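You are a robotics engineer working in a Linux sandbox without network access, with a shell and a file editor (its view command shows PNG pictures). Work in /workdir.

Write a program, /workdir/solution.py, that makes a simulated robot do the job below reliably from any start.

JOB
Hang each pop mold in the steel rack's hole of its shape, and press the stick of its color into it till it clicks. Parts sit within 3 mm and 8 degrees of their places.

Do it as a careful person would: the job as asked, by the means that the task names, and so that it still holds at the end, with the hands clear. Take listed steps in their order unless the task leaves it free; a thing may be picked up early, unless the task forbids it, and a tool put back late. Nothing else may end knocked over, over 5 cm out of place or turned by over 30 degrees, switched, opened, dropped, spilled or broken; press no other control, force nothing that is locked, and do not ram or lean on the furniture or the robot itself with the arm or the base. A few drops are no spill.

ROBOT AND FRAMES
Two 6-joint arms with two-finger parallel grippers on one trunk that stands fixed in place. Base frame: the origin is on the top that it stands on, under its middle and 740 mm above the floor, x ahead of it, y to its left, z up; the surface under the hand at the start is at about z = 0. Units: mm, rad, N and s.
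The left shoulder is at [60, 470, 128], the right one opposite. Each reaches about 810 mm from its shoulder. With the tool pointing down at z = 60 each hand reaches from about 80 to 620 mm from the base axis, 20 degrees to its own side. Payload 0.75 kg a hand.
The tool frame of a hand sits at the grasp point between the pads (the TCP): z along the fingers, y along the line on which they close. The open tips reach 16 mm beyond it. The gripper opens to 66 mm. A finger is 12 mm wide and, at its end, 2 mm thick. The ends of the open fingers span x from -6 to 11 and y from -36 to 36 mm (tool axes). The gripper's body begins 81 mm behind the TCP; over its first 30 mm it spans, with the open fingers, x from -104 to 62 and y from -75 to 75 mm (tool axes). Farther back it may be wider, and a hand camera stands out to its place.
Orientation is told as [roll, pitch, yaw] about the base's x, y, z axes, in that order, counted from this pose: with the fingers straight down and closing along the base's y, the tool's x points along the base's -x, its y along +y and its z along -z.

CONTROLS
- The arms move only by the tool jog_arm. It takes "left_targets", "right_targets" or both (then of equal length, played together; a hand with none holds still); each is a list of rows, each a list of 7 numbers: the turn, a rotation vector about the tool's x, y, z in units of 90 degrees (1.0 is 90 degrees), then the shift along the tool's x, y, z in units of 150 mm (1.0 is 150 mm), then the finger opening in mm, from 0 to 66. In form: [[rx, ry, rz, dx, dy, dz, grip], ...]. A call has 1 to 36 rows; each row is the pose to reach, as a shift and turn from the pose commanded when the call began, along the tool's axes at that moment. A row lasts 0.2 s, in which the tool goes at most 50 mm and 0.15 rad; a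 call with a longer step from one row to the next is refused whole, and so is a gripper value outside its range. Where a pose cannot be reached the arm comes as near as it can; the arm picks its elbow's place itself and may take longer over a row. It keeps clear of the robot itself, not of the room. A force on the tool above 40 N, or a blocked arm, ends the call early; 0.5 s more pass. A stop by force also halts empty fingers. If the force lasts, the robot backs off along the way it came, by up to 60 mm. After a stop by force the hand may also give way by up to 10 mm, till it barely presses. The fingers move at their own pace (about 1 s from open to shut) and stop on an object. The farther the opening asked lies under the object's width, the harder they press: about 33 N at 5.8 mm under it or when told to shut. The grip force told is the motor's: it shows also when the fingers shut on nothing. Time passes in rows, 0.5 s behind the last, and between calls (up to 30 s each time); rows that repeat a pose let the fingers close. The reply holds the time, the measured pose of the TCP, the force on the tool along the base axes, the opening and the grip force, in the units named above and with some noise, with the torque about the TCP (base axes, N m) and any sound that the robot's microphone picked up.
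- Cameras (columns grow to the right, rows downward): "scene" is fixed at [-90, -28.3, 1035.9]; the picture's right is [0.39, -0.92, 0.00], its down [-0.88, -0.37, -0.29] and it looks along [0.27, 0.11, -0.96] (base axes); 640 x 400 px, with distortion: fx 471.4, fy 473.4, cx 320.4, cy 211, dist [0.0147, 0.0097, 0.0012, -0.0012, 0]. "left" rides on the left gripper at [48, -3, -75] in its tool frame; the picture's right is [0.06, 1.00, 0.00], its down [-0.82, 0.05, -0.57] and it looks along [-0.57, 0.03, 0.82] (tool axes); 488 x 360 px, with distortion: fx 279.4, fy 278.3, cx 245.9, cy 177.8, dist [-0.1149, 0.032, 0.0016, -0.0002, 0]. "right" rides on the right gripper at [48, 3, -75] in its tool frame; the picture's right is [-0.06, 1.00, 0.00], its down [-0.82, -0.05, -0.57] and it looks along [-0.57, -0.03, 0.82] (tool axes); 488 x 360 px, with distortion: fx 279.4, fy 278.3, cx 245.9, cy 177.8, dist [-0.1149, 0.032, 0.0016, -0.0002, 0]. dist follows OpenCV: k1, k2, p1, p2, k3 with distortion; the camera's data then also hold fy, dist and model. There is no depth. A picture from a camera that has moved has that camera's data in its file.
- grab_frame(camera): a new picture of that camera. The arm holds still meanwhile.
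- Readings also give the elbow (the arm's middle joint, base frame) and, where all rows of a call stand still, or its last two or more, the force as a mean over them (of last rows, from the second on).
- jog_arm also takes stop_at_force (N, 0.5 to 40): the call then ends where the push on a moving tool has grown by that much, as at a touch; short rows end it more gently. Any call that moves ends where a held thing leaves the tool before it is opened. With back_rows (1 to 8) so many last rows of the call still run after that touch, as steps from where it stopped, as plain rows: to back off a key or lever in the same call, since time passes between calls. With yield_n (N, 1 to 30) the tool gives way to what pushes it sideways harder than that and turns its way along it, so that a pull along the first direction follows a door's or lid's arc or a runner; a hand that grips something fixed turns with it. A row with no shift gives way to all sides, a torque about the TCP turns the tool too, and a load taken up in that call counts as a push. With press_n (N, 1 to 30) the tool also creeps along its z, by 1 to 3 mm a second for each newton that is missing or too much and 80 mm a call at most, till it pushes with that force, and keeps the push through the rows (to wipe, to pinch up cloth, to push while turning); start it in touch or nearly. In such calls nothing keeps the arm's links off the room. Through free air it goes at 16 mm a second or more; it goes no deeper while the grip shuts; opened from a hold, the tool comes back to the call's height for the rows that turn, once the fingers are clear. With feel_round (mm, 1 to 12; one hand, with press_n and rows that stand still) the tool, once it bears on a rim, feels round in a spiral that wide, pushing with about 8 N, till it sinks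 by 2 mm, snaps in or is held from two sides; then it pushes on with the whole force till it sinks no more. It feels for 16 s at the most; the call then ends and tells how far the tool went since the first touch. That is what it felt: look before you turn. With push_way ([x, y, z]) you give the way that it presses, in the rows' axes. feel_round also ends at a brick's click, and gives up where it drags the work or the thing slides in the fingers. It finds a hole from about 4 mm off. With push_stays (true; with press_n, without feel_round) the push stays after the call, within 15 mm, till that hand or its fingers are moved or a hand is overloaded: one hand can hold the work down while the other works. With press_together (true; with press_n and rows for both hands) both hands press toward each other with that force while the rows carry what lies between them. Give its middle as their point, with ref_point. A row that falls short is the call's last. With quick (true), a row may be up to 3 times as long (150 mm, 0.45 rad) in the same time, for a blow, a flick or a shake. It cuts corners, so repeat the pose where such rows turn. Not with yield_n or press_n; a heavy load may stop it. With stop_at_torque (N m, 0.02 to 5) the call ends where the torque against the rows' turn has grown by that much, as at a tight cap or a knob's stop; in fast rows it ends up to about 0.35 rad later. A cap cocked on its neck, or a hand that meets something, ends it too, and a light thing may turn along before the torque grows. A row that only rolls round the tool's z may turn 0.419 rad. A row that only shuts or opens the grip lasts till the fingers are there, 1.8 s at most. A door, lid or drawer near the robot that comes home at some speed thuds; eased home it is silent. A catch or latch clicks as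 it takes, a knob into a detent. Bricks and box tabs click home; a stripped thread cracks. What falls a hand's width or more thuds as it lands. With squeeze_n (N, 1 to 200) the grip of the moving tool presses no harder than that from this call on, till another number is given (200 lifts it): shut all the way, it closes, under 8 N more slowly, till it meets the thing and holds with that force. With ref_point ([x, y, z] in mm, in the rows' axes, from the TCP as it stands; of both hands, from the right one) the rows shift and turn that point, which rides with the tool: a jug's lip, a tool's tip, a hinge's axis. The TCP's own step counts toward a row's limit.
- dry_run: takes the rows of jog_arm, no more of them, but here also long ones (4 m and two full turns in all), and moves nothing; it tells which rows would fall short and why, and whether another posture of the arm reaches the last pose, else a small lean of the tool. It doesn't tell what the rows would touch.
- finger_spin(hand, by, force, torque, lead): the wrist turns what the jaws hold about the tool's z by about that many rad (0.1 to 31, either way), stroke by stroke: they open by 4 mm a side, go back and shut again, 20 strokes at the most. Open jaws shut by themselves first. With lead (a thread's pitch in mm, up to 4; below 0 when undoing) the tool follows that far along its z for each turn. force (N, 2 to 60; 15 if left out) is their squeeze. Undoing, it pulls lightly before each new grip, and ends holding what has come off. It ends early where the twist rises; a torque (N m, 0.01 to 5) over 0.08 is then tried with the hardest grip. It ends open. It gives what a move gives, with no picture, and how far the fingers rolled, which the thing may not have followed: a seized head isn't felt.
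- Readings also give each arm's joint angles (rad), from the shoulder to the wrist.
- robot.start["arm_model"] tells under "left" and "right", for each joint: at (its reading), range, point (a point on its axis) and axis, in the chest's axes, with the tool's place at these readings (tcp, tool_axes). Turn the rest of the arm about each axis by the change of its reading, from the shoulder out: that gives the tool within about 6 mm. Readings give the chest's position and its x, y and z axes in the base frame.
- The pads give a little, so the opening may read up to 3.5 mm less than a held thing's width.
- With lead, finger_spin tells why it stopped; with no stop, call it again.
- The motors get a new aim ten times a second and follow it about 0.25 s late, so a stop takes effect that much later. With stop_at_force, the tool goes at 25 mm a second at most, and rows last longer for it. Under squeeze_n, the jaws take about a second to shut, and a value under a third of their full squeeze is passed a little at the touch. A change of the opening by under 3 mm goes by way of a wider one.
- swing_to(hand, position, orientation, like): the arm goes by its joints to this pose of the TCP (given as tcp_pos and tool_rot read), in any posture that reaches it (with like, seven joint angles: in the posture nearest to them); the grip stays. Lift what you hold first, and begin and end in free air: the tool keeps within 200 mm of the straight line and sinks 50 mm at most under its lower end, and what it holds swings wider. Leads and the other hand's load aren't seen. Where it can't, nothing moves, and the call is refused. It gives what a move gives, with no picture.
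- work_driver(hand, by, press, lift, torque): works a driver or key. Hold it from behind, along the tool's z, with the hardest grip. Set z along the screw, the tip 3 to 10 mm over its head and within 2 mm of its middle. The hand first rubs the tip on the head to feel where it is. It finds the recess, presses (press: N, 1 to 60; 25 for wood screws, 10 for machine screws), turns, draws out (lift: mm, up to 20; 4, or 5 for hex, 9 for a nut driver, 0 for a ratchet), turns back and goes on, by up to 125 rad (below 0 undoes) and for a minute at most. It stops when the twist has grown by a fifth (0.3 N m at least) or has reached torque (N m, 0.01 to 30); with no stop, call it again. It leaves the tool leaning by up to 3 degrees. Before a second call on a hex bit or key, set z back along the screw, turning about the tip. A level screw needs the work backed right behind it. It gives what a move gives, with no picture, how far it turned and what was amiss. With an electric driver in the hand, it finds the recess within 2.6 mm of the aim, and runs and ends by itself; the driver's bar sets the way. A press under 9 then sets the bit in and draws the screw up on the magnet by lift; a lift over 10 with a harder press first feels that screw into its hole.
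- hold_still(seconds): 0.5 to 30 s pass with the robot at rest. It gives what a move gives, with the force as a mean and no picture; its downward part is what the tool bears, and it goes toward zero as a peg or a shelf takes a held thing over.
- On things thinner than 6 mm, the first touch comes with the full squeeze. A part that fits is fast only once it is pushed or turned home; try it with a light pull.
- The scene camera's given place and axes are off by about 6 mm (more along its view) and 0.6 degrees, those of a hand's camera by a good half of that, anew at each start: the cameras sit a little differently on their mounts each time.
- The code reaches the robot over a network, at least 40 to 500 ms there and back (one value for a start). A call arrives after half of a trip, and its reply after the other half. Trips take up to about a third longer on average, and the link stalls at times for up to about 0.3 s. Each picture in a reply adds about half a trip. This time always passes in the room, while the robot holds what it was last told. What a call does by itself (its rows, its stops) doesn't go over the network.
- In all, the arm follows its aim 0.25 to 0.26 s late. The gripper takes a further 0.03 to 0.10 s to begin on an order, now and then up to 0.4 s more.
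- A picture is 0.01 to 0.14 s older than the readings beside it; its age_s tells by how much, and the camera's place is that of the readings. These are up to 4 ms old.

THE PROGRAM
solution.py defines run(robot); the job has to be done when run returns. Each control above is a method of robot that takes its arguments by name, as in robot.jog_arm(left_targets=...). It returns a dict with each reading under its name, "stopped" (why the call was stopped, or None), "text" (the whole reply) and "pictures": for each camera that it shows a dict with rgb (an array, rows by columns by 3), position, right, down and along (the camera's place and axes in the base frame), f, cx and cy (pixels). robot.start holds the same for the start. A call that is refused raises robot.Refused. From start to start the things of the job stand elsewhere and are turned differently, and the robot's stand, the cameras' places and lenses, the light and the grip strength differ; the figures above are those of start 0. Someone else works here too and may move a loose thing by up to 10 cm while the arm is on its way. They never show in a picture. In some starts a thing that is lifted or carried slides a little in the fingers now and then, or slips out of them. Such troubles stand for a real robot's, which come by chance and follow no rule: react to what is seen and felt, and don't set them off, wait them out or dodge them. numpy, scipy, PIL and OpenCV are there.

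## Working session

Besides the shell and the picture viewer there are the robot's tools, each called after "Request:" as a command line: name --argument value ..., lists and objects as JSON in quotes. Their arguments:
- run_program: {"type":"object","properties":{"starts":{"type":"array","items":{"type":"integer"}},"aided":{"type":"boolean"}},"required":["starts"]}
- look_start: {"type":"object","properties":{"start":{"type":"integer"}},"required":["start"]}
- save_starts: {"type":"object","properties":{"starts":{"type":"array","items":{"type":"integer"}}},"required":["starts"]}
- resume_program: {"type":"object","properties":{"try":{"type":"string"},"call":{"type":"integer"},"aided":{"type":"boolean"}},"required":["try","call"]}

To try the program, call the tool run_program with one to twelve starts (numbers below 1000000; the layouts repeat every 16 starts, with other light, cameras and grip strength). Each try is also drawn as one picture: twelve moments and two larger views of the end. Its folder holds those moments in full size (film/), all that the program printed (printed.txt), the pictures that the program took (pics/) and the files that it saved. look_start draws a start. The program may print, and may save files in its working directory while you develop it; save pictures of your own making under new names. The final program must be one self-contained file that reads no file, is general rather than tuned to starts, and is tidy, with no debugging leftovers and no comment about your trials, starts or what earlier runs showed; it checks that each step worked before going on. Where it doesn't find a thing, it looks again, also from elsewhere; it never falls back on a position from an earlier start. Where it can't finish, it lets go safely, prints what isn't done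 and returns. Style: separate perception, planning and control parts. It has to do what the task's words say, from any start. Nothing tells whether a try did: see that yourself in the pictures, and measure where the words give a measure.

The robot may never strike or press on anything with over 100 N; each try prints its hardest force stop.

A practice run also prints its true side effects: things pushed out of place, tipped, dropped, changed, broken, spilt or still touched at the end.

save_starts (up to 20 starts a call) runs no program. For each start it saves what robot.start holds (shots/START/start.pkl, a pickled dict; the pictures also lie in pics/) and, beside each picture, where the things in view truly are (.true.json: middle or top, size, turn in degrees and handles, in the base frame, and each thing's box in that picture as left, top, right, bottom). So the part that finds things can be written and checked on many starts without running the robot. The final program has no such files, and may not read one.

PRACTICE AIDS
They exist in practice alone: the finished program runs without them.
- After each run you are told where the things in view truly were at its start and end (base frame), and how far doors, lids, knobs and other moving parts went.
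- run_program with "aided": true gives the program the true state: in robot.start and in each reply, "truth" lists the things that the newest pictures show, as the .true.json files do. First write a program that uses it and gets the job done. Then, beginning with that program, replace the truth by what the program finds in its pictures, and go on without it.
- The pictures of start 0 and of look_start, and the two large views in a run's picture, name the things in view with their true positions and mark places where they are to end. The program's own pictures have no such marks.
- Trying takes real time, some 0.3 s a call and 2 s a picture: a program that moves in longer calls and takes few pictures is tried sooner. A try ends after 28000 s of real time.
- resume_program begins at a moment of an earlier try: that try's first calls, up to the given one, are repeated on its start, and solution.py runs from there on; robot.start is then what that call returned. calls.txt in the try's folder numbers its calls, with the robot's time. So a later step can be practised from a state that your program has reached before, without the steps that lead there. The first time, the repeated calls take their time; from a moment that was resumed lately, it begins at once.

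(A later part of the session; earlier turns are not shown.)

Request:
run_program --starts '[2012,2013,2014,2015,31416,27183,141421,173205,223606,57721,69314,161803]'

```text
start 2012: the program ran to its end; ended at 1235 s after 677 calls; force stops 0; side effects: none; picture: runs/022_start2012/film.png
truly, at the start (base frame, mm): steel mold rack middle [291.0, 55.0, 36.0], turned 179.0 degrees; red pop mold middle [176.0, 307.0, 41.0], turned -46.0 degrees; yellow pop mold middle [263.0, 173.0, 41.0], turned 47.0 degrees; green pop mold middle [306.0, 471.0, 41.0], turned 125.0 degrees; purple pop mold middle [317.0, 256.0, 41.0], turned -93.0 degrees; orange pop mold middle [207.0, 382.0, 21.0], turned -96.0 degrees; red pop stick middle [65.0, -273.0, 56.0], turned -25.0 degrees; yellow pop stick middle [343.0, -146.0, 27.0], turned 42.0 degrees; green pop stick middle [44.0, -121.0, 27.0], turned -57.0 degrees; purple pop stick middle [386.0, -270.0, 27.0], turned 76.0 degrees; orange pop stick middle [373.0, -201.0, 27.0], turned -55.0 degrees; drying block middle [136.0, -254.0, 26.0], turned -101.0 degrees; ice pop leaflet middle [617.0, 90.0, 133.0], turned -81.0 degrees
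truly, at the end (base frame, mm): steel mold rack middle [291.0, 55.0, 36.0], turned 179.0 degrees; red pop mold middle [355.0, 55.0, 49.0], turned 42.0 degrees; purple pop mold middle [419.0, 53.0, 49.0], turned -61.0 degrees; red pop stick middle [355.0, 55.0, 88.0], turned -3.0 degrees; yellow pop stick middle [163.0, 58.0, 88.0], turned 180.0 degrees; green pop stick middle [228.0, 57.0, 88.0], turned 179.0 degrees; purple pop stick middle [419.0, 53.0, 88.0], turned 179.0 degrees; orange pop stick middle [291.0, 56.0, 88.0], turned -1.0 degrees; drying block middle [136.0, -254.0, 26.0], turned -101.0 degrees

start 2013: the program ran to its end; ended at 1414 s after 704 calls; force stops 0; side effects: none; picture: runs/022_start2013/film.png
truly, at the start (base frame, mm): steel mold rack middle [235.0, 100.0, 36.0], turned -90.0 degrees; red pop mold middle [415.0, 365.0, 41.0], turned 69.0 degrees; yellow pop mold middle [135.0, 294.0, 41.0], turned -173.0 degrees; green pop mold middle [37.0, 96.0, 41.0], turned -176.0 degrees; purple pop mold middle [421.0, 253.0, 41.0], turned -22.0 degrees; orange pop mold middle [192.0, 405.0, 41.0], turned 127.0 degrees; red pop stick middle [159.0, -139.0, 27.0], turned -157.0 degrees; yellow pop stick middle [240.0, -361.0, 27.0], turned 170.0 degrees; green pop stick middle [52.0, -96.0, 27.0], turned 31.0 degrees; purple pop stick middle [327.0, -81.0, 27.0], turned 81.0 degrees; orange pop stick middle [324.0, 0.0, 27.0], turned 133.0 degrees; drying block middle [245.0, -205.0, 26.0], turned -90.0 degrees; ice pop leaflet middle [594.0, 162.0, 133.0], turned -98.0 degrees; pop bag carton middle [670.0, 590.0, 85.0], turned -97.0 degrees
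truly, at the end (base frame, mm): steel mold rack middle [235.0, 100.0, 36.0], turned -90.0 degrees; red pop mold middle [234.0, 164.0, 49.0], turned 28.0 degrees; yellow pop mold middle [235.0, -29.0, 49.0], turned 0.0 degrees; green pop mold middle [234.0, 37.0, 49.0], turned 89.0 degrees; purple pop mold middle [234.0, 228.0, 49.0], turned -90.0 degrees; orange pop mold middle [235.0, 99.0, 49.0], turned 90.0 degrees; red pop stick middle [234.0, 164.0, 88.0], turned 91.0 degrees; yellow pop stick middle [235.0, -29.0, 88.0], turned 90.0 degrees; green pop stick middle [234.0, 37.0, 88.0], turned 90.0 degrees; purple pop stick middle [234.0, 228.0, 88.0], turned 90.0 degrees; orange pop stick middle [235.0, 99.0, 88.0], turned -91.0 degrees; drying block middle [245.0, -205.0, 26.0], turned -90.0 degrees

start 2014: the program ran to its end; ended at 1248 s after 693 calls; force stops 0; side effects: none; picture: runs/022_start2014/film.png
truly, at the start (base frame, mm): steel mold rack middle [197.0, -64.0, 36.0], turned 79.0 degrees; red pop mold middle [107.0, 236.0, 41.0], turned 143.0 degrees; yellow pop mold middle [387.0, -109.0, 41.0], turned 43.0 degrees; green pop mold middle [275.0, 252.0, 41.0], turned 122.0 degrees; purple pop mold middle [429.0, 202.0, 41.0], turned -4.0 degrees; orange pop mold middle [169.0, 340.0, 41.0], turned -20.0 degrees; red pop stick middle [96.0, -199.0, 27.0], turned 152.0 degrees; yellow pop stick middle [489.0, -564.0, 27.0], turned -98.0 degrees; green pop stick middle [357.0, -409.0, 27.0], turned 171.0 degrees; purple pop stick middle [310.0, -521.0, 27.0], turned -64.0 degrees; orange pop stick middle [413.0, -321.0, 27.0], turned -82.0 degrees; pop bag carton middle [670.0, 390.0, 85.0], turned -97.0 degrees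; drying block middle [245.0, -405.0, 26.0], turned -90.0 degrees
truly, at the end (base frame, mm): steel mold rack middle [197.0, -64.0, 36.0], turned 79.0 degrees; red pop mold middle [185.0, -126.0, 49.0], turned -63.0 degrees; yellow pop mold middle [222.0, 61.0, 49.0], turned 78.0 degrees; green pop mold middle [210.0, -2.0, 49.0], turned 77.0 degrees; purple pop mold middle [174.0, -189.0, 49.0], turned -161.0 degrees; orange pop mold middle [198.0, -64.0, 49.0], turned 78.0 degrees; red pop stick middle [185.0, -126.0, 88.0], turned -101.0 degrees; yellow pop stick middle [222.0, 61.0, 88.0], turned -102.0 degrees; green pop stick middle [210.0, -2.0, 88.0], turned -101.0 degrees; purple pop stick middle [174.0, -189.0, 88.0], turned -101.0 degrees; orange pop stick middle [198.0, -64.0, 88.0], turned 79.0 degrees; drying block middle [245.0, -405.0, 26.0], turned -90.0 degrees

start 2015: the program ran to its end; ended at 1283 s after 715 calls; force stops 0; side effects: none; picture: runs/022_start2015/film.png
truly, at the start (base frame, mm): steel mold rack middle [227.0, -17.0, 36.0], turned -90.0 degrees; red pop mold middle [60.0, 255.0, 41.0], turned 83.0 degrees; yellow pop mold middle [261.0, 217.0, 41.0], turned 102.0 degrees; green pop mold middle [346.0, 325.0, 41.0], turned 56.0 degrees; purple pop mold middle [354.0, 160.0, 41.0], turned 151.0 degrees; orange pop mold middle [240.0, 511.0, 41.0], turned -119.0 degrees; red pop stick middle [430.0, -190.0, 27.0], turned 154.0 degrees; yellow pop stick middle [282.0, -465.0, 27.0], turned 106.0 degrees; green pop stick middle [410.0, -34.0, 27.0], turned 82.0 degrees; purple pop stick middle [153.0, -143.0, 27.0], turned -154.0 degrees; orange pop stick middle [456.0, -85.0, 27.0], turned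 80.0 degrees; drying block middle [245.0, -305.0, 26.0], turned -90.0 degrees; ice pop leaflet middle [599.0, -86.0, 133.0], turned -103.0 degrees
truly, at the end (base frame, mm): steel mold rack middle [227.0, -17.0, 36.0], turned -90.0 degrees; red pop mold middle [227.0, 46.0, 49.0], turned 96.0 degrees; yellow pop mold middle [227.0, -146.0, 49.0], turned -89.0 degrees; green pop mold middle [227.0, -80.0, 49.0], turned 90.0 degrees; purple pop mold middle [226.0, 110.0, 49.0], turned 150.0 degrees; orange pop mold middle [226.0, -17.0, 49.0], turned 150.0 degrees; red pop stick middle [227.0, 46.0, 88.0], turned -90.0 degrees; yellow pop stick middle [227.0, -146.0, 88.0], turned 90.0 degrees; green pop stick middle [227.0, -80.0, 88.0], turned 90.0 degrees; purple pop stick middle [226.0, 110.0, 88.0], turned -89.0 degrees; orange pop stick middle [226.0, -17.0, 88.0], turned 90.0 degrees; drying block middle [245.0, -305.0, 26.0], turned -90.0 degrees

start 31416: the program ran to its end; ended at 1397 s after 677 calls; force stops 0; side effects: none; picture: runs/022_start31416/film.png
truly, at the start (base frame, mm): steel mold rack middle [235.0, 100.0, 36.0], turned -90.0 degrees; red pop mold middle [371.0, 143.0, 41.0], turned -69.0 degrees; yellow pop mold middle [392.0, 317.0, 41.0], turned -94.0 degrees; green pop mold middle [209.0, 348.0, 41.0], turned 125.0 degrees; purple pop mold middle [198.0, 436.0, 41.0], turned -8.0 degrees; orange pop mold middle [226.0, 545.0, 41.0], turned 142.0 degrees; red pop stick middle [102.0, 81.0, 24.0], turned 68.0 degrees; yellow pop stick middle [210.0, -331.0, 27.0], turned -117.0 degrees; green pop stick middle [149.0, 221.0, 27.0], turned -12.0 degrees; purple pop stick middle [97.0, -318.0, 24.0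], turned -3.0 degrees; orange pop stick middle [339.0, -203.0, 27.0], turned -32.0 degrees; drying block middle [245.0, -205.0, 26.0], turned -90.0 degrees
truly, at the end (base frame, mm): steel mold rack middle [235.0, 100.0, 36.0], turned -90.0 degrees; red pop mold middle [236.0, 164.0, 49.0], turned -83.0 degrees; yellow pop mold middle [235.0, -28.0, 49.0], turned 0.0 degrees; green pop mold middle [235.0, 35.0, 49.0], turned 90.0 degrees; purple pop mold middle [235.0, 227.0, 49.0], turned -90.0 degrees; orange pop mold middle [235.0, 99.0, 49.0], turned 29.0 degrees; red pop stick middle [236.0, 164.0, 88.0], turned -90.0 degrees; yellow pop stick middle [235.0, -28.0, 88.0], turned 89.0 degrees; green pop stick middle [235.0, 35.0, 88.0], turned -89.0 degrees; purple pop stick middle [235.0, 227.0, 88.0], turned 90.0 degrees; orange pop stick middle [235.0, 99.0, 88.0], turned -91.0 degrees; drying block middle [245.0, -205.0, 26.0], turned -90.0 degrees

start 27183: the program ran to its end; ended at 2496 s after 1025 calls; force stops 0; side effects: none; picture: runs/022_start27183/film.png
truly, at the start (base frame, mm): steel mold rack middle [227.0, -17.0, 36.0], turned -90.0 degrees; red pop mold middle [59.0, 255.0, 41.0], turned 83.0 degrees; yellow pop mold middle [261.0, 217.0, 41.0], turned 102.0 degrees; green pop mold middle [346.0, 325.0, 41.0], turned 56.0 degrees; purple pop mold middle [354.0, 160.0, 41.0], turned 151.0 degrees; orange pop mold middle [239.0, 511.0, 41.0], turned -119.0 degrees; red pop stick middle [430.0, -190.0, 27.0], turned 154.0 degrees; yellow pop stick middle [282.0, -465.0, 27.0], turned 106.0 degrees; green pop stick middle [410.0, -34.0, 27.0], turned 82.0 degrees; purple pop stick middle [153.0, -143.0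, 27.0], turned -154.0 degrees; orange pop stick middle [456.0, -85.0, 27.0], turned 80.0 degrees; drying block middle [245.0, -305.0, 26.0], turned -90.0 degrees; ice pop leaflet middle [599.0, -86.0, 133.0], turned -103.0 degrees
truly, at the end (base frame, mm): steel mold rack middle [223.0, -17.0, 36.0], turned -91.0 degrees; red pop mold middle [225.0, 46.0, 49.0], turned 92.0 degrees; yellow pop mold middle [220.0, -144.0, 49.0], turned -91.0 degrees; green pop mold middle [222.0, -81.0, 49.0], turned 88.0 degrees; purple pop mold middle [226.0, 111.0, 49.0], turned 150.0 degrees; orange pop mold middle [223.0, -16.0, 49.0], turned 149.0 degrees; red pop stick middle [225.0, 46.0, 88.0], turned -92.0 degrees; yellow pop stick middle [220.0, -144.0, 88.0], turned 90.0 degrees; green pop stick middle [222.0, -81.0, 88.0], turned 90.0 degrees; purple pop stick middle [226.0, 111.0, 88.0], turned 90.0 degrees; orange pop stick middle [223.0, -16.0, 88.0], turned 90.0 degrees; drying block middle [245.0, -305.0, 26.0], turned -90.0 degrees

start 141421: the program ran to its end; ended at 1453 s after 750 calls; force stops 0; side effects: none; picture: runs/022_start141421/film.png
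truly, at the start (base frame, mm): steel mold rack middle [235.0, 100.0, 36.0], turned -90.0 degrees; red pop mold middle [415.0, 365.0, 41.0], turned 69.0 degrees; yellow pop mold middle [135.0, 294.0, 41.0], turned -173.0 degrees; green pop mold middle [37.0, 96.0, 41.0], turned -176.0 degrees; purple pop mold middle [421.0, 253.0, 41.0], turned -22.0 degrees; orange pop mold middle [192.0, 405.0, 41.0], turned 127.0 degrees; red pop stick middle [159.0, -139.0, 27.0], turned -157.0 degrees; green pop stick middle [52.0, -96.0, 27.0], turned 31.0 degrees; purple pop stick middle [327.0, -81.0, 27.0], turned 81.0 degrees; orange pop stick middle [324.0, 0.0, 27.0], turned 133.0 degrees; drying block middle [245.0, -205.0, 26.0], turned -90.0 degrees; ice pop leaflet middle [594.0, 162.0, 133.0], turned -98.0 degrees
truly, at the end (base frame, mm): steel mold rack middle [235.0, 100.0, 36.0], turned -90.0 degrees; yellow pop mold middle [236.0, -29.0, 49.0], turned 0.0 degrees; green pop mold middle [235.0, 35.0, 49.0], turned 90.0 degrees; orange pop mold middle [235.0, 99.0, 49.0], turned 90.0 degrees; red pop stick middle [235.0, 163.0, 88.0], turned 90.0 degrees; yellow pop stick middle [236.0, -29.0, 88.0], turned 90.0 degrees; green pop stick middle [235.0, 35.0, 88.0], turned 90.0 degrees; purple pop stick middle [235.0, 227.0, 88.0], turned 90.0 degrees; orange pop stick middle [235.0, 99.0, 88.0], turned -90.0 degrees; drying block middle [245.0, -205.0, 26.0], turned -90.0 degrees

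start 173205: the program ran to its end; ended at 1231 s after 649 calls; force stops 0; side effects: none; picture: runs/022_start173205/film.png
truly, at the start (base frame, mm): steel mold rack middle [235.0, 28.0, 36.0], turned -86.0 degrees; red pop mold middle [93.0, -16.0, 41.0], turned -52.0 degrees; yellow pop mold middle [198.0, 319.0, 41.0], turned -101.0 degrees; green pop mold middle [223.0, 444.0, 41.0], turned -178.0 degrees; purple pop mold middle [71.0, 132.0, 41.0], turned 160.0 degrees; orange pop mold middle [365.0, 332.0, 41.0], turned -66.0 degrees; red pop stick middle [404.0, -381.0, 27.0], turned 175.0 degrees; yellow pop stick middle [420.0, -593.0, 27.0], turned -101.0 degrees; green pop stick middle [350.0, -106.0, 27.0], turned -129.0 degrees; purple pop stick middle [204.0, -389.0, 57.0], turned 99.0 degrees; orange pop stick middle [-19.0, -88.0, 27.0], turned 67.0 degrees; drying block middle [251.0, -338.0, 26.0], turned -70.0 degrees; ice pop leaflet middle [544.0, 30.0, 133.0], turned -83.0 degrees
truly, at the end (base frame, mm): steel mold rack middle [235.0, 28.0, 36.0], turned -86.0 degrees; red pop mold middle [231.0, 91.0, 49.0], turned -54.0 degrees; yellow pop mold middle [243.0, -99.0, 49.0], turned 3.0 degrees; green pop mold middle [239.0, -35.0, 49.0], turned -86.0 degrees; purple pop mold middle [227.0, 156.0, 49.0], turned 154.0 degrees; orange pop mold middle [234.0, 28.0, 49.0], turned -86.0 degrees; red pop stick middle [231.0, 91.0, 88.0], turned 91.0 degrees; yellow pop stick middle [243.0, -99.0, 88.0], turned 93.0 degrees; green pop stick middle [239.0, -35.0, 88.0], turned -86.0 degrees; purple pop stick middle [227.0, 156.0, 88.0], turned -87.0 degrees; orange pop stick middle [234.0, 28.0, 88.0], turned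 -86.0 degrees; drying block middle [251.0, -338.0, 26.0], turned -70.0 degrees

start 223606: the program ran to its end; ended at 1102 s after 614 calls; force stops 0; side effects: none; picture: runs/022_start223606/film.png
truly, at the start (base frame, mm): steel mold rack middle [302.0, -88.0, 36.0], turned -99.0 degrees; red pop mold middle [121.0, 174.0, 41.0], turned -88.0 degrees; yellow pop mold middle [270.0, 172.0, 41.0], turned -115.0 degrees; green pop mold middle [356.0, 161.0, 41.0], turned 131.0 degrees; purple pop mold middle [160.0, -97.0, 41.0], turned 68.0 degrees; orange pop mold middle [227.0, 326.0, 41.0], turned -70.0 degrees; red pop stick middle [486.0, -472.0, 27.0], turned -106.0 degrees; yellow pop stick middle [284.0, -648.0, 27.0], turned -13.0 degrees; green pop stick middle [108.0, -95.0, 27.0], turned -28.0 degrees; purple pop stick middle [105.0, -245.0, 27.0], turned -13.0 degrees; orange pop stick middle [294.0, -443.0, 57.0], turned -86.0 degrees; drying block middle [262.0, -446.0, 26.0], turned -86.0 degrees; pop bag carton middle [670.0, 390.0, 85.0], turned -97.0 degrees; ice pop leaflet middle [581.0, -126.0, 133.0], turned -83.0 degrees
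truly, at the end (base frame, mm): steel mold rack middle [302.0, -88.0, 36.0], turned -99.0 degrees; red pop mold middle [312.0, -24.0, 49.0], turned -24.0 degrees; yellow pop mold middle [284.0, -215.0, 49.0], turned 172.0 degrees; green pop mold middle [293.0, -151.0, 49.0], turned -98.0 degrees; purple pop mold middle [321.0, 38.0, 49.0], turned 141.0 degrees; orange pop mold middle [303.0, -88.0, 49.0], turned 21.0 degrees; red pop stick middle [312.0, -24.0, 88.0], turned -98.0 degrees; yellow pop stick middle [284.0, -215.0, 88.0], turned 82.0 degrees; green pop stick middle [293.0, -151.0, 88.0], turned -98.0 degrees; purple pop stick middle [321.0, 38.0, 88.0], turned -98.0 degrees; orange pop stick middle [303.0, -88.0, 88.0], turned -97.0 degrees; drying block middle [262.0, -446.0, 26.0], turned -86.0 degrees

start 57721: the program ran to its end; ended at 1336 s after 732 calls; force stops 0; side effects: none; picture: runs/022_start57721/film.png
truly, at the start (base frame, mm): steel mold rack middle [239.0, -45.0, 36.0], turned 11.0 degrees; red pop mold middle [25.0, 290.0, 41.0], turned 102.0 degrees; yellow pop mold middle [31.0, 213.0, 41.0], turned -101.0 degrees; green pop mold middle [443.0, 240.0, 41.0], turned 154.0 degrees; purple pop mold middle [288.0, 302.0, 41.0], turned -54.0 degrees; orange pop mold middle [394.0, 108.0, 41.0], turned -60.0 degrees; red pop stick middle [151.0, -213.0, 56.0], turned 41.0 degrees; yellow pop stick middle [392.0, -317.0, 27.0], turned -6.0 degrees; green pop stick middle [203.0, -404.0, 23.0], turned -34.0 degrees; purple pop stick middle [114.0, -254.0, 27.0], turned -92.0 degrees; orange pop stick middle [487.0, -177.0, 27.0], turned 92.0 degrees; drying block middle [219.0, -241.0, 26.0], turned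 -90.0 degrees; ice pop leaflet middle [641.0, -85.0, 133.0], turned -86.0 degrees
truly, at the end (base frame, mm): steel mold rack middle [239.0, -45.0, 36.0], turned 11.0 degrees; red pop mold middle [176.0, -56.0, 49.0], turned 6.0 degrees; yellow pop mold middle [365.0, -21.0, 49.0], turned 101.0 degrees; green pop mold middle [302.0, -33.0, 49.0], turned -168.0 degrees; purple pop mold middle [114.0, -68.0, 49.0], turned -109.0 degrees; orange pop mold middle [239.0, -46.0, 49.0], turned -49.0 degrees; red pop stick middle [176.0, -56.0, 88.0], turned 11.0 degrees; yellow pop stick middle [365.0, -21.0, 88.0], turned 11.0 degrees; green pop stick middle [302.0, -33.0, 88.0], turned 9.0 degrees; purple pop stick middle [114.0, -68.0, 88.0], turned 9.0 degrees; orange pop stick middle [239.0, -46.0, 88.0], turned 11.0 degrees; drying block middle [219.0, -241.0, 26.0], turned -90.0 degrees

start 69314: the program ran to its end; ended at 1503 s after 828 calls; force stops 0; side effects: none; picture: runs/022_start69314/film.png
truly, at the start (base frame, mm): steel mold rack middle [244.0, 42.0, 36.0], turned -93.0 degrees; red pop mold middle [354.0, 30.0, 41.0], turned -60.0 degrees; yellow pop mold middle [141.0, 269.0, 41.0], turned -103.0 degrees; green pop mold middle [114.0, 104.0, 41.0], turned 115.0 degrees; purple pop mold middle [282.0, 359.0, 41.0], turned -72.0 degrees; orange pop mold middle [397.0, 191.0, 41.0], turned -180.0 degrees; red pop stick middle [117.0, -218.0, 27.0], turned -67.0 degrees; yellow pop stick middle [262.0, -455.0, 27.0], turned -115.0 degrees; green pop stick middle [410.0, -313.0, 27.0], turned -16.0 degrees; purple pop stick middle [150.0, -169.0, 27.0], turned 81.0 degrees; orange pop stick middle [388.0, -22.0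, 27.0], turned 32.0 degrees; drying block middle [250.0, -266.0, 26.0], turned -92.0 degrees; ice pop leaflet middle [629.0, -52.0, 133.0], turned -91.0 degrees
truly, at the end (base frame, mm): steel mold rack middle [243.0, 45.0, 36.0], turned -92.0 degrees; red pop mold middle [245.0, 108.0, 49.0], turned 152.0 degrees; yellow pop mold middle [238.0, -84.0, 49.0], turned 88.0 degrees; green pop mold middle [240.0, -20.0, 49.0], turned 89.0 degrees; purple pop mold middle [248.0, 172.0, 49.0], turned -94.0 degrees; orange pop mold middle [243.0, 45.0, 49.0], turned 148.0 degrees; red pop stick middle [245.0, 108.0, 88.0], turned -93.0 degrees; yellow pop stick middle [238.0, -84.0, 88.0], turned 88.0 degrees; green pop stick middle [240.0, -20.0, 88.0], turned -93.0 degrees; purple pop stick middle [248.0, 172.0, 88.0], turned 87.0 degrees; orange pop stick middle [243.0, 45.0, 88.0], turned -93.0 degrees; drying block middle [250.0, -266.0, 26.0], turned -92.0 degrees

start 161803: the program ran to its end; ended at 1419 s after 757 calls; force stops 0; side effects: none; picture: runs/022_start161803/film.png
truly, at the start (base frame, mm): steel mold rack middle [240.0, -87.0, 36.0], turned -86.0 degrees; red pop mold middle [98.0, 238.0, 41.0], turned 64.0 degrees; yellow pop mold middle [119.0, 28.0, 41.0], turned 91.0 degrees; green pop mold middle [293.0, 144.0, 41.0], turned -53.0 degrees; purple pop mold middle [186.0, 280.0, 41.0], turned 81.0 degrees; orange pop mold middle [531.0, 141.0, 41.0], turned -157.0 degrees; red pop stick middle [151.0, -262.0, 27.0], turned -160.0 degrees; yellow pop stick middle [330.0, -157.0, 27.0], turned -36.0 degrees; green pop stick middle [440.0, -419.0, 27.0], turned 9.0 degrees; purple pop stick middle [150.0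, -63.0, 27.0], turned -59.0 degrees; orange pop stick middle [376.0, -244.0, 27.0], turned -9.0 degrees; drying block middle [245.0, -405.0, 26.0], turned -90.0 degrees; pop bag carton middle [670.0, 390.0, 85.0], turned -97.0 degrees; ice pop leaflet middle [563.0, -212.0, 133.0], turned -92.0 degrees
truly, at the end (base frame, mm): steel mold rack middle [240.0, -87.0, 36.0], turned -86.0 degrees; red pop mold middle [235.0, -23.0, 49.0], turned -165.0 degrees; yellow pop mold middle [248.0, -214.0, 49.0], turned 94.0 degrees; green pop mold middle [244.0, -150.0, 49.0], turned 94.0 degrees; purple pop mold middle [231.0, 40.0, 49.0], turned 34.0 degrees; orange pop mold middle [240.0, -88.0, 49.0], turned 153.0 degrees; red pop stick middle [235.0, -23.0, 88.0], turned 94.0 degrees; yellow pop stick middle [248.0, -214.0, 88.0], turned 94.0 degrees; green pop stick middle [244.0, -150.0, 88.0], turned -86.0 degrees; purple pop stick middle [231.0, 40.0, 88.0], turned 92.0 degrees; orange pop stick middle [240.0, -88.0, 88.0], turned -86.0 degrees; drying block middle [245.0, -405.0, 26.0], turned -90.0 degrees; ice pop leaflet middle [563.0, -212.0, 133.0], turned -92.0 degrees
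```

```bash
cd /workdir; for r in runs/022*; do echo "${r#runs/022_start} dry $(grep -c ' dry ' $r/say.txt) $(tail -1 $r/say.txt) $(cat $r/printed.txt | head -3)"; grep -h -E "SETBACK|REACH|lay down|not seated|not found|HEARD/STOP [^s]" $r/say.txt | cut -c1-130; done
```

```text
141421 dry 0 750 real 1506 cpu 131 sim 1452.2 placed 10 
232 HEARD/STOP None stopped in row 8 (right hand): the held thing left the tool; the commanded pose is now the measured one
232 SETBACK purple stick Setback('the right arm was stopped: stopped in row 8 (right hand): the held thing left the tool; the comm
236 SETBACK None Setback('the purple stick is not in the fingers')
161803 dry 2 757 real 1482 cpu 98 sim 1418.3 placed 10 
180 SETBACK orange mold Setback('the orange mold met something on its way down')
173205 dry 5 649 real 1269 cpu 72 sim 1230.2 placed 10 
49 not found purple mold [ 182.7 -413.7  134. ]
2012 dry 1 677 real 1276 cpu 88 sim 1235.2 placed 10 
2013 dry 0 704 real 1394 cpu 106 sim 1413.3 placed 10 
2014 dry 0 693 real 1306 cpu 95 sim 1248.2 placed 10 
57 not found purple stick [448.1 215.4  25.8]
2015 dry 0 715 real 1363 cpu 100 sim 1282.9 placed 10 
223606 dry 4 614 real 1200 cpu 85 sim 1101.9 placed 10 
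27183 dry 4 1025 real 2772 cpu 205 sim 2494.9 placed 10 
236 HEARD/STOP None stopped in row 13 (right hand): the held thing left the tool; the commanded pose is now the measured one
236 SETBACK purple stick Setback('the right arm was stopped: stopped in row 13 (right hand): the held thing left the tool; the com
240 SETBACK None Setback('the purple stick is not in the fingers')
259 SETBACK purple stick Setback('the fingers did not close on the purple stick')
282 SETBACK purple stick Setback('the fingers did not close on the purple stick')
309 SETBACK purple stick Setback('the purple stick is not in the fingers')
333 SETBACK purple stick Setback('the purple stick is not in the fingers')
342 not found purple stick [ 150.8 -134.4    6. ]
400 SETBACK purple stick Impasse('the purple stick was not found')
495 HEARD/STOP None stopped in row 9 (right hand): the held thing left the tool; the commanded pose is now the measured one
495 SETBACK orange stick Setback('the right arm was stopped: stopped in row 9 (right hand): the held thing left the tool; the comm
498 SETBACK None Setback('the orange stick is not in the fingers')
502 not found orange stick [ 454.1 -225.6    6. ]
595 HEARD/STOP None stopped in row 8 (right hand): the held thing left the tool; the commanded pose is now the measured one
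595 SETBACK green stick Setback('the right arm was stopped: stopped in row 8 (right hand): the held thing left the tool; the comma
599 SETBACK None Setback('the green stick is not in the fingers')
783 SETBACK purple stick Setback('the purple stick is not in the fingers')
793 not found purple stick [ 150.4 -138.9    6. ]
810 REACH ["right hand out of reach, approached as far as the arm can: row 19 (row 19: the arm would meet the robot's body; short 
822 REACH ["left hand out of reach, approached as far as the arm can: row 18 (row 18: the arm would meet the robot's body; short b
854 SETBACK purple stick Impasse('the purple stick was not found')
878 not found purple stick [ 154.4 -148.    25.8]
938 SETBACK purple stick Setback('the fingers did not close on the purple stick')
31416 dry 3 677 real 1456 cpu 109 sim 1396.3 placed 10 
57721 dry 13 732 real 1333 cpu 91 sim 1336.0 placed 10 
91 not found red mold [ 149.5 -223.   134. ]
69314 dry 0 828 real 1635 cpu 105 sim 1502.5 placed 10 
57 not found purple mold [ 158.5 -181.    82. ]
195 HEARD/STOP None stopped in row 13 (left hand): the held thing left the tool; the commanded pose is now the measured one
195 SETBACK green mold Setback('the left arm was stopped: stopped in row 13 (left hand): the held thing left the tool; the command
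198 SETBACK None Setback('the green mold is not in the fingers')
330 SETBACK yellow mold Setback('the yellow mold met something on its way down')
346 SETBACK yellow mold Setback('the yellow mold met something on its way down')
348 lay down yellow mold [430. 195.  82.]
```

```bash
cd /workdir; awk '$1>=215 && $1<=402' runs/022_start27183/say.txt | cut -c1-150;  awk '$1>=760 && $1<=1025' runs/022_start27183/say.txt | grep -v -E "seated|dry" | cut -c1-150
```

```text
219 seated yellow mold left [0.8 0.3 0.  0.2]
223 found purple stick right [ 154.3 -142.7   26.1] 109
225 pick purple stick right slant 7 tilt 116 11.8 to [  85.  -225.    25.8] 116 False
227   last look [ -5.3   0.4 -46.8  -0.3  -1.4   0.1]
231     adv 0.55 [-0.6 -1.2  0.7] 1.54
233     adv 0.43 [0.2 0.4 0.9] 0.62
235   gripped 10.9
236 HEARD/STOP None stopped in row 13 (right hand): the held thing left the tool; the commanded pose is now the measured one
236 SETBACK purple stick Setback('the right arm was stopped: stopped in row 13 (right hand): the held thing left the tool; the commanded pose is now t
239   hold 0.0 None
240 SETBACK None Setback('the purple stick is not in the fingers')
243 found purple stick right [ 141.5 -128.    42. ] 60
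245 pick purple stick right slant 15 tilt 45 12.6 to [220.8 113.9  92.6] 0 True
247   last look [ 0. -0. -0.  0.  0.  0.]
252     adv 0.28 [ 0.2 -0.1  0.9] 0.64
254     adv 2.3 [-0.1  0.6  1.3] 0.86
256   gripped 0.1
259 SETBACK purple stick Setback('the fingers did not close on the purple stick')
264 found purple stick right [ 149.6 -134.1   43.6] 34
265 dry left hand would fall short: row 15, 16, 17, 18, 19, 20 (row 15: the arm would meet the other arm; short by 8.0 mm and 0.017 rad; another postu
266 pick purple stick left slant 22 tilt 12 12.6 to [220.8 113.9  92.6] 0 True
270   last look [-0. -0. -0.  0.  0.  0.]
275     adv 0.9 [-0.3  0.7  0.7] 1.01
277     adv 0.48 [-0.1  0.   0.5] 0.3
279   gripped 0.0
282 SETBACK purple stick Setback('the fingers did not close on the purple stick')
292 found purple stick left [ 150.5 -135.7   46.7] 124
293 dry right hand would fall short: row 17, 18, 19, 20, 21, 22, 23 (row 17: the arm would meet the other arm; short by 7.0 mm and 0.017 rad; no clear
294 pick purple stick right slant 8 tilt 116 11.8 to [  85.  -225.    25.8] 116 False
298   last look [0. 0. 0. 0. 0. 0.]
302     adv 0.61 [ 1.1 -0.3  0.4] 1.21
304     adv -0.79 [ 0.1  0.6 -0.8] 0.8
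306   gripped 0.0
308   hold 0.0 None
309 SETBACK purple stick Setback('the purple stick is not in the fingers')
316 found purple stick left [ 151.  -134.6   42.8] 108
317 dry right hand would fall short: row 17, 18, 19, 20, 21, 22, 23 (row 17: the arm would meet the other arm; short by 26.0 mm and 0.0 rad; no clear 
318 pick purple stick right slant 8 tilt 100 2.8 to [385.  105.   24.8] 68 False
322   last look [-0. -0. -0.  0.  0.  0.]
327     adv 0.13 [-1.  -0.9  0.1] 1.43
328     adv 0.32 [0.6 0.6 0.5] 0.9
330   gripped 0.1
332   hold 0.1 None
333 SETBACK purple stick Setback('the purple stick is not in the fingers')
342 not found purple stick [ 150.8 -134.4    6. ]
400 SETBACK purple stick Impasse('the purple stick was not found')
766 found purple stick left [ 151.2 -137.4   46. ] 134
768 pick purple stick right slant 2 tilt 132 11.8 to [  70.  -225.    25.8] 116 False
773   last look [-0. -0.  0.  0. -0. -0.]
777     adv -0.85 [ 0.5  1.3 -0.8] 1.54
778     adv 0.09 [0.2 0.3 0.1] 0.42
780   gripped 0.0
782   hold 0.0 None
783 SETBACK purple stick Setback('the purple stick is not in the fingers')
793 not found purple stick [ 150.4 -138.9    6. ]
810 REACH ["right hand out of reach, approached as far as the arm can: row 19 (row 19: the arm would meet the robot's body; short by 15.0 mm and 0.0 r
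822 REACH ["left hand out of reach, approached as far as the arm can: row 18 (row 18: the arm would meet the robot's body; short by 15.0 mm and 0.0 ra
854 SETBACK purple stick Impasse('the purple stick was not found')
878 not found purple stick [ 154.4 -148.    25.8]
919 found purple stick right [ 150.6 -139.7   37. ] 111
921 pick purple stick right slant 15 tilt 96 12.6 to [ 385.  -105.    24.8] 68 False
924   last look [-0. -0.  0. -0. -0.  0.]
928     adv 0.8 [-0.3  0.4  0.7] 0.58
933     adv -0.8 [ 0.3  0.3 -0.7] 0.72
935   gripped 0.0
938 SETBACK purple stick Setback('the fingers did not close on the purple stick')
940 found purple stick right [ 116.4 -152.    25. ] 111
942 pick purple stick right slant 11 tilt 100 2.8 to [400.    0.   24.8] 68 False
945   last look [ 0.4  0.1  1.  -2.2  0.7 -1.1]
949     adv 0.31 [-0.9  0.1  0.5] 0.89
951     adv -0.72 [-0.3  0.8 -0.5] 0.94
953   gripped 2.3
955   hold 2.3 [-0.8  2.5  0.1  0.1  0.  -2.1]
956 put purple stick [400.    0.   24.8] False
959   hold 2.3 [-0.3 -0.1 -0.1 -0.1 -0.   0.5]
962     adv -1.54 [-0.9  0.6 -0.5] 1.23
963     adv -0.05 [-0.3 -0.8 -0. ] 0.94
964     adv 0.15 [-0.2  1.1  0.2] 1.19
970 found purple stick left [402.4  -0.8  25.4] 67
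972 pick purple stick left slant 47 tilt 20 12.6 to [214.8 118.8  92.3] 0 True
975   last look [-0.3  0.  -1.1  0.7  0.1  0.3]
982     adv 0.12 [ 0.5 -0.2  0.7] 0.83
984     adv 0.22 [-0.2 -0.1  0.6] 0.46
986   gripped 10.9
988   hold 10.9 [-0.2 -0.5 -0.1  0.3 -0.1  0.6]
989 put purple stick [214.8 118.8  92.3] True
991   home seen True [222.  114.1  91.7]
993   hold 10.9 [-1.2  0.2 -0.4 -0.7 -0.6  3.7]
996     adv -1.56 [ 1.2 -0.1 -1.5] 1.46
997     adv 0.95 [-0.1  0.8  1. ] 1.07
998     adv -0.09 [-0.2 -0.5 -0.1] 0.56
1004     adv -1.5 [-0.1 -0.  -0.5] 0.4
1005   pre-press [0.1 0.1 3.7] [-0.8, 2.4, -0.3]
1006 HEARD/STOP snap None
1006   press 8 False [ 0.7 -1.  -1. ] [-0.4, -1.7, 12.9] snap None
1007   eased [ 0.6 -0.6 -0.8] [-2.4, 4.7, 2.3]
1025 real 2772 cpu 205 sim 2494.9 placed 10
```

```bash
cd /workdir/dev; python3 vw.py 022_start27183 223 243 264 292 342 919
```

```text
(no output)
```

View /workdir/view/a.png

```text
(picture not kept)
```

```bash
cd /workdir; cat src/f_world.py
```

```text
# =====================================================================================
# Perception: what is known of the room
# =====================================================================================

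@dataclass
class Hold:
    """A part in a hand, and the tool's pose in the part's frame."""
    hand: str
    part: object
    grasp: np.ndarray
    width: float
    refusals: int = 0        # how often it did not go down into its place


class World:
    """Where each thing was last seen."""

    MOVED_AT_MOST = 150.0

    def __init__(self):
        self.furniture = {}          # name -> pose
        self.poses = {}              # part -> pose; none for a part that is held or lost
        self.measured = set()        # parts whose pose comes from a close look
        self.placed = set()          # parts that were seen to be home
        self.dead_ends = []          # (part, spot) where a close look did not find it
        self.hold = None
        self.wall = 580.0            # on the left: right by the arm's foot, unless the table is seen to go on

    def home(self, part):
        """Where a part belongs."""
        seat = self.furniture["rack"] @ hole(part.colour) @ shift(0, 0, COLLAR_DEPTH)
        mold = MOLDS[part.colour]
        if isinstance(part, Stick) and mold in self.placed:
            seat[:3, 3] = self.poses[mold][:3, 3]
        return seat

    def seated(self, part):
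        """Whether a part is roughly at its home."""
        return part in self.poses and alike(self.poses[part], self.home(part), 15, 14 * DEG)

    def misfit(self, part):
        """How far a part is from home: sideways, upwards, in lean and in turn."""
        offset = inverse(self.home(part)) @ self.poses[part]
        turn = off_symmetry(heading(offset[:3, 0]), part.symmetry)
        return np.abs([np.hypot(*offset[:2, 3]), offset[2, 3], lean(offset), turn])

    def solids(self, without=()):
        """(pose, solid) of everything on the table."""
        things = [(pose, FURNITURE[name]) for name, pose in self.furniture.items() if name not in without]
        things += [(pose, part.solids) for part, pose in self.poses.items() if part not in without]
        return STAND + [(pose, solid) for pose, solids in things for solid in solids]

    def screens(self, spot, without=()):
        """What may hide things near a spot."""
        return [(pose, solid, 1.5) for pose, solid in self.solids(without)
                if solid.distance(carry(inverse(pose), spot[None]), 0)[0] < 220]

    def forget(self, part):
        self.poses.pop(part, None)
        self.measured.discard(part)
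        self.placed.discard(part)

    def note(self, part, pose, measured):
        self.poses[part] = pose
        (self.measured.add if measured else self.measured.discard)(part)
        self.wall = max(self.wall, pose[1, 3] + 90)

    def move_rack(self, pose):
        """The rack is seen at this pose; what hangs in it has gone along."""
        for part in [part for part in PARTS if self.seated(part)]:
            self.poses[part] = pose @ inverse(self.furniture["rack"]) @ self.poses[part]
        self.furniture["rack"] = pose

    def tops(self, spot):
        """Heights that a part near this spot could rest at; none where the spot is a print."""
        def local(name):
            return carry(inverse(self.furniture[name]), spot[None])[0] if name in self.furniture else np.full(3, 1e4)

        if (abs(local("leaflet")[0]) < 260 and local("leaflet")[1] > -3) or np.hypot(*local("carton")[:2]) < 130:
            return []
        heights = [0.0]
        if (np.abs(local("block")[:2]) < (150, 110)).all() or "block" not in self.furniture:
            heights.append(BLOCK_TOP)
        if (np.abs(local("rack")[:2]) < (200, 80)).all():
            heights += [RACK_TOP, RACK_TOP + COLLAR_DEPTH]
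        return heights

    def unexplained(self, view, colour, known, margin):
        """The pixels of a colour that none of the known parts, nor the held one, accounts for."""
        taken = np.zeros(view.labels.shape, np.uint8)
        for part in known:
            view.paint(taken, self.poses[part], part.solids)
        if view.load is not None:
            view.paint(taken, *view.load)
        return view.mask(colour) & (cv2.dilate(taken, np.ones((2 * margin + 1,) * 2)) == 0)

    def loose(self, colour):
        """The parts of a colour that are neither home nor in a hand."""
        return [part for part in (MOLDS[colour], STICKS[colour])
                if part not in self.placed and not (self.hold and self.hold.part is part)]

    def survey_furniture(self, view, known=()):
        """Look for the furniture in a picture from afar, except what is known; tells what it found."""
        finders = dict(rack=find_rack, block=find_block, leaflet=find_leaflet, carton=find_carton)
        found = {name: pose for name, find in finders.items() if name not in known and (pose := find(view)) is not None}
        self.furniture.update(found)
        self.wall = max(self.wall, find_table_edge(view) or 0)
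        return set(found)

    def rack_from_afar(self, view):
        """The rack's pose in a picture from afar, or None."""
        colours = [colour for colour in COLOURS if self.seated(MOLDS[colour])]
        return find_filled_rack(view, self.furniture["rack"], colours) if colours else find_rack(view)

    def survey_from_afar(self, view):
        """Give lost parts a rough pose, by their silhouettes."""
        def fresh(part, pose):
            return not any(part is missed and np.linalg.norm(pose[:2, 3] - spot[:2]) < 45
                           for missed, spot in self.dead_ends)

        def separate(choice):
            middles = [carry(pose, part.middle[None]) for _, part, pose in choice if pose is not None]
            return len(middles) < 2 or np.linalg.norm(middles[0] - middles[1]) > 45

        for colour in COLOURS:
            own = self.unexplained(view, colour, [part for part in self.poses if part.colour == colour], 5)
            options = [[(0.25, part, None)] + [(score, part, pose) for score, pose
                                               in silhouette_guesses(view, part, own, self.tops) if fresh(part, pose)]
                       for part in self.loose(colour) if part not in self.poses]
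            choices = filter(separate, itertools.product(*options))
            for _, part, pose in max(choices, key=lambda choice: sum(option[0] for option in choice)):
                if pose is not None:
                    self.note(part, pose, measured=False)

    def survey_closely(self, view):
        """Measure the loose parts that a hand's picture shows well, and tell which they are."""
        self.follow_block(view)
        seen = set()
        for colour in COLOURS:
            wanted = self.loose(colour)
            known = [part for part in self.placed if part.colour == colour]
            while wanted:
                own = self.unexplained(view, colour, known, 7)
                fits = {part: fit for part in wanted if (fit := self.measure(view, part, own))}
                if not fits:
                    break
                part = max(fits, key=lambda candidate: fits[candidate].support * fits[candidate].quality)
                pose = fits[part].pose
                self.note(part, turned_by_handle(view, pose) if upright_stick(part, pose) else pose, measured=True)
                wanted.remove(part)
                known.append(part)
                seen.add(part)
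            for part in wanted:
                if part in self.poses and any(alike(self.poses[part], self.poses[other_part], 40, np.pi)
                                              for other_part in seen if other_part.colour == colour):
                    self.forget(part)
        return seen

    def measure(self, view, part, own):
        """A convincing fit of a part to the unexplained pixels of its colour, or None."""
        last = self.poses[part] if part in self.measured else None

        def tops(spot):
            in_range = last is None or np.linalg.norm(spot[:2] - last[:2, 3]) < self.MOVED_AT_MOST
            return self.tops(spot) if in_range and np.linalg.norm(spot - view.pose[:3, 3]) < 420 else []

        def convincing(fit, quality):
            return fit is not None and fit.quality > quality and fit.share > 0.45

        if own.sum() < 300:
            return None
        if last is not None:
            fit = track_part(view, part, last, self.screens(last[:3, 3], [part]))
            if convincing(fit, 0.66):
                return fit
        guesses = [pose for score, pose in silhouette_guesses(view, part, own, tops)[:4] if score > 0.2]
        if not guesses:
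            return None
        rough = [other_part for other_part in PARTS if other_part not in self.measured]
        fit = refine_guesses(view, part, guesses, self.screens(guesses[0][:3, 3], [part, *rough]))
        return fit if convincing(fit, 0.48) and (isinstance(part, Mold) or self.could_stand(fit.pose)) else None

    def could_stand(self, pose):
        """A stick is upright only where something holds it up."""
        return lean(pose) > 30 * DEG or any(abs(pose[2, 3] - PLUG_DEPTH / 2 - top) < 9
                                            for top in self.tops(pose[:3, 3]) if top)

    def follow_block(self, view):
        if "block" in self.furniture:
            block = self.furniture["block"]
            fit = fit_plate(view, BLOCK_EDGES, block, near(block, (0.5 * DEG, 0.5 * DEG, 3 * DEG), (12, 12, 1)),
                            (18, 12, 8, 5, 3, 2), self.screens(block[:3, 3], ["block"]))
            if fit.support > 35 and fit.quality > 0.6:
                self.furniture["block"] = levelled(fit.pose, BLOCK_TOP)

    def sight_hole(self, view, colour):
        """Measure the rack in a close look at one of its holes; tells whether that hole is there, and open."""
        rack = self.furniture["rack"]
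        screens = self.screens(rack[:3, 3], ["rack"])
        fit = fit_plate(view, RACK_EDGES, rack, near(rack, 0.4 * DEG, (2, 2, 1)), (6, 4, 3, 2, 2), screens)
        if fit.quality < 0.7:
            fits = [fit_plate(view, RACK_EDGES, start, near(start, (0.4 * DEG, 0.4 * DEG, 2 * DEG), (6, 6, 1)),
                              (10, 6, 4, 3, 2, 2), screens) for start in scattered(rack)]
            fit = max([fit, *fits], key=lambda trial: trial.support)
        rim = fit_plate(view, HOLE_EDGES[colour], fit.pose, near(fit.pose, 0.05 * DEG, 0.3), (2,), screens)
        if min(fit.quality, rim.quality) < 0.5 or fit.support < 22:
            return False
        self.move_rack(levelled(fit.pose, fit.pose[2, 3]))
        return True

    def sight_seated(self, view, part):
        """Measure a part that should be at its home; tells whether it is about there."""
        pose = self.poses[part]
        screens = self.screens(pose[:3, 3], [part, MOLDS[part.colour]])
        fit = track_part(view, part.at_home, pose, screens)
        if fit.quality < 0.65:
            anew = refine_guesses(view, part.at_home, scattered(pose), screens)
            fit = max(fit, anew, key=lambda trial: trial.support)
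        if fit.quality < 0.52 or not alike(fit.pose, pose, 16, 16 * DEG) or (self.home(part) - fit.pose)[2, 3] > 8:
            return False
        drift = (fit.pose - pose)[:3, 3] * (1, 1, 0)
        if part in self.placed and np.linalg.norm(drift) > 4:
            self.move_rack(moved(self.furniture["rack"], drift))
        self.note(part, fit.pose, measured=True)
        return True
```

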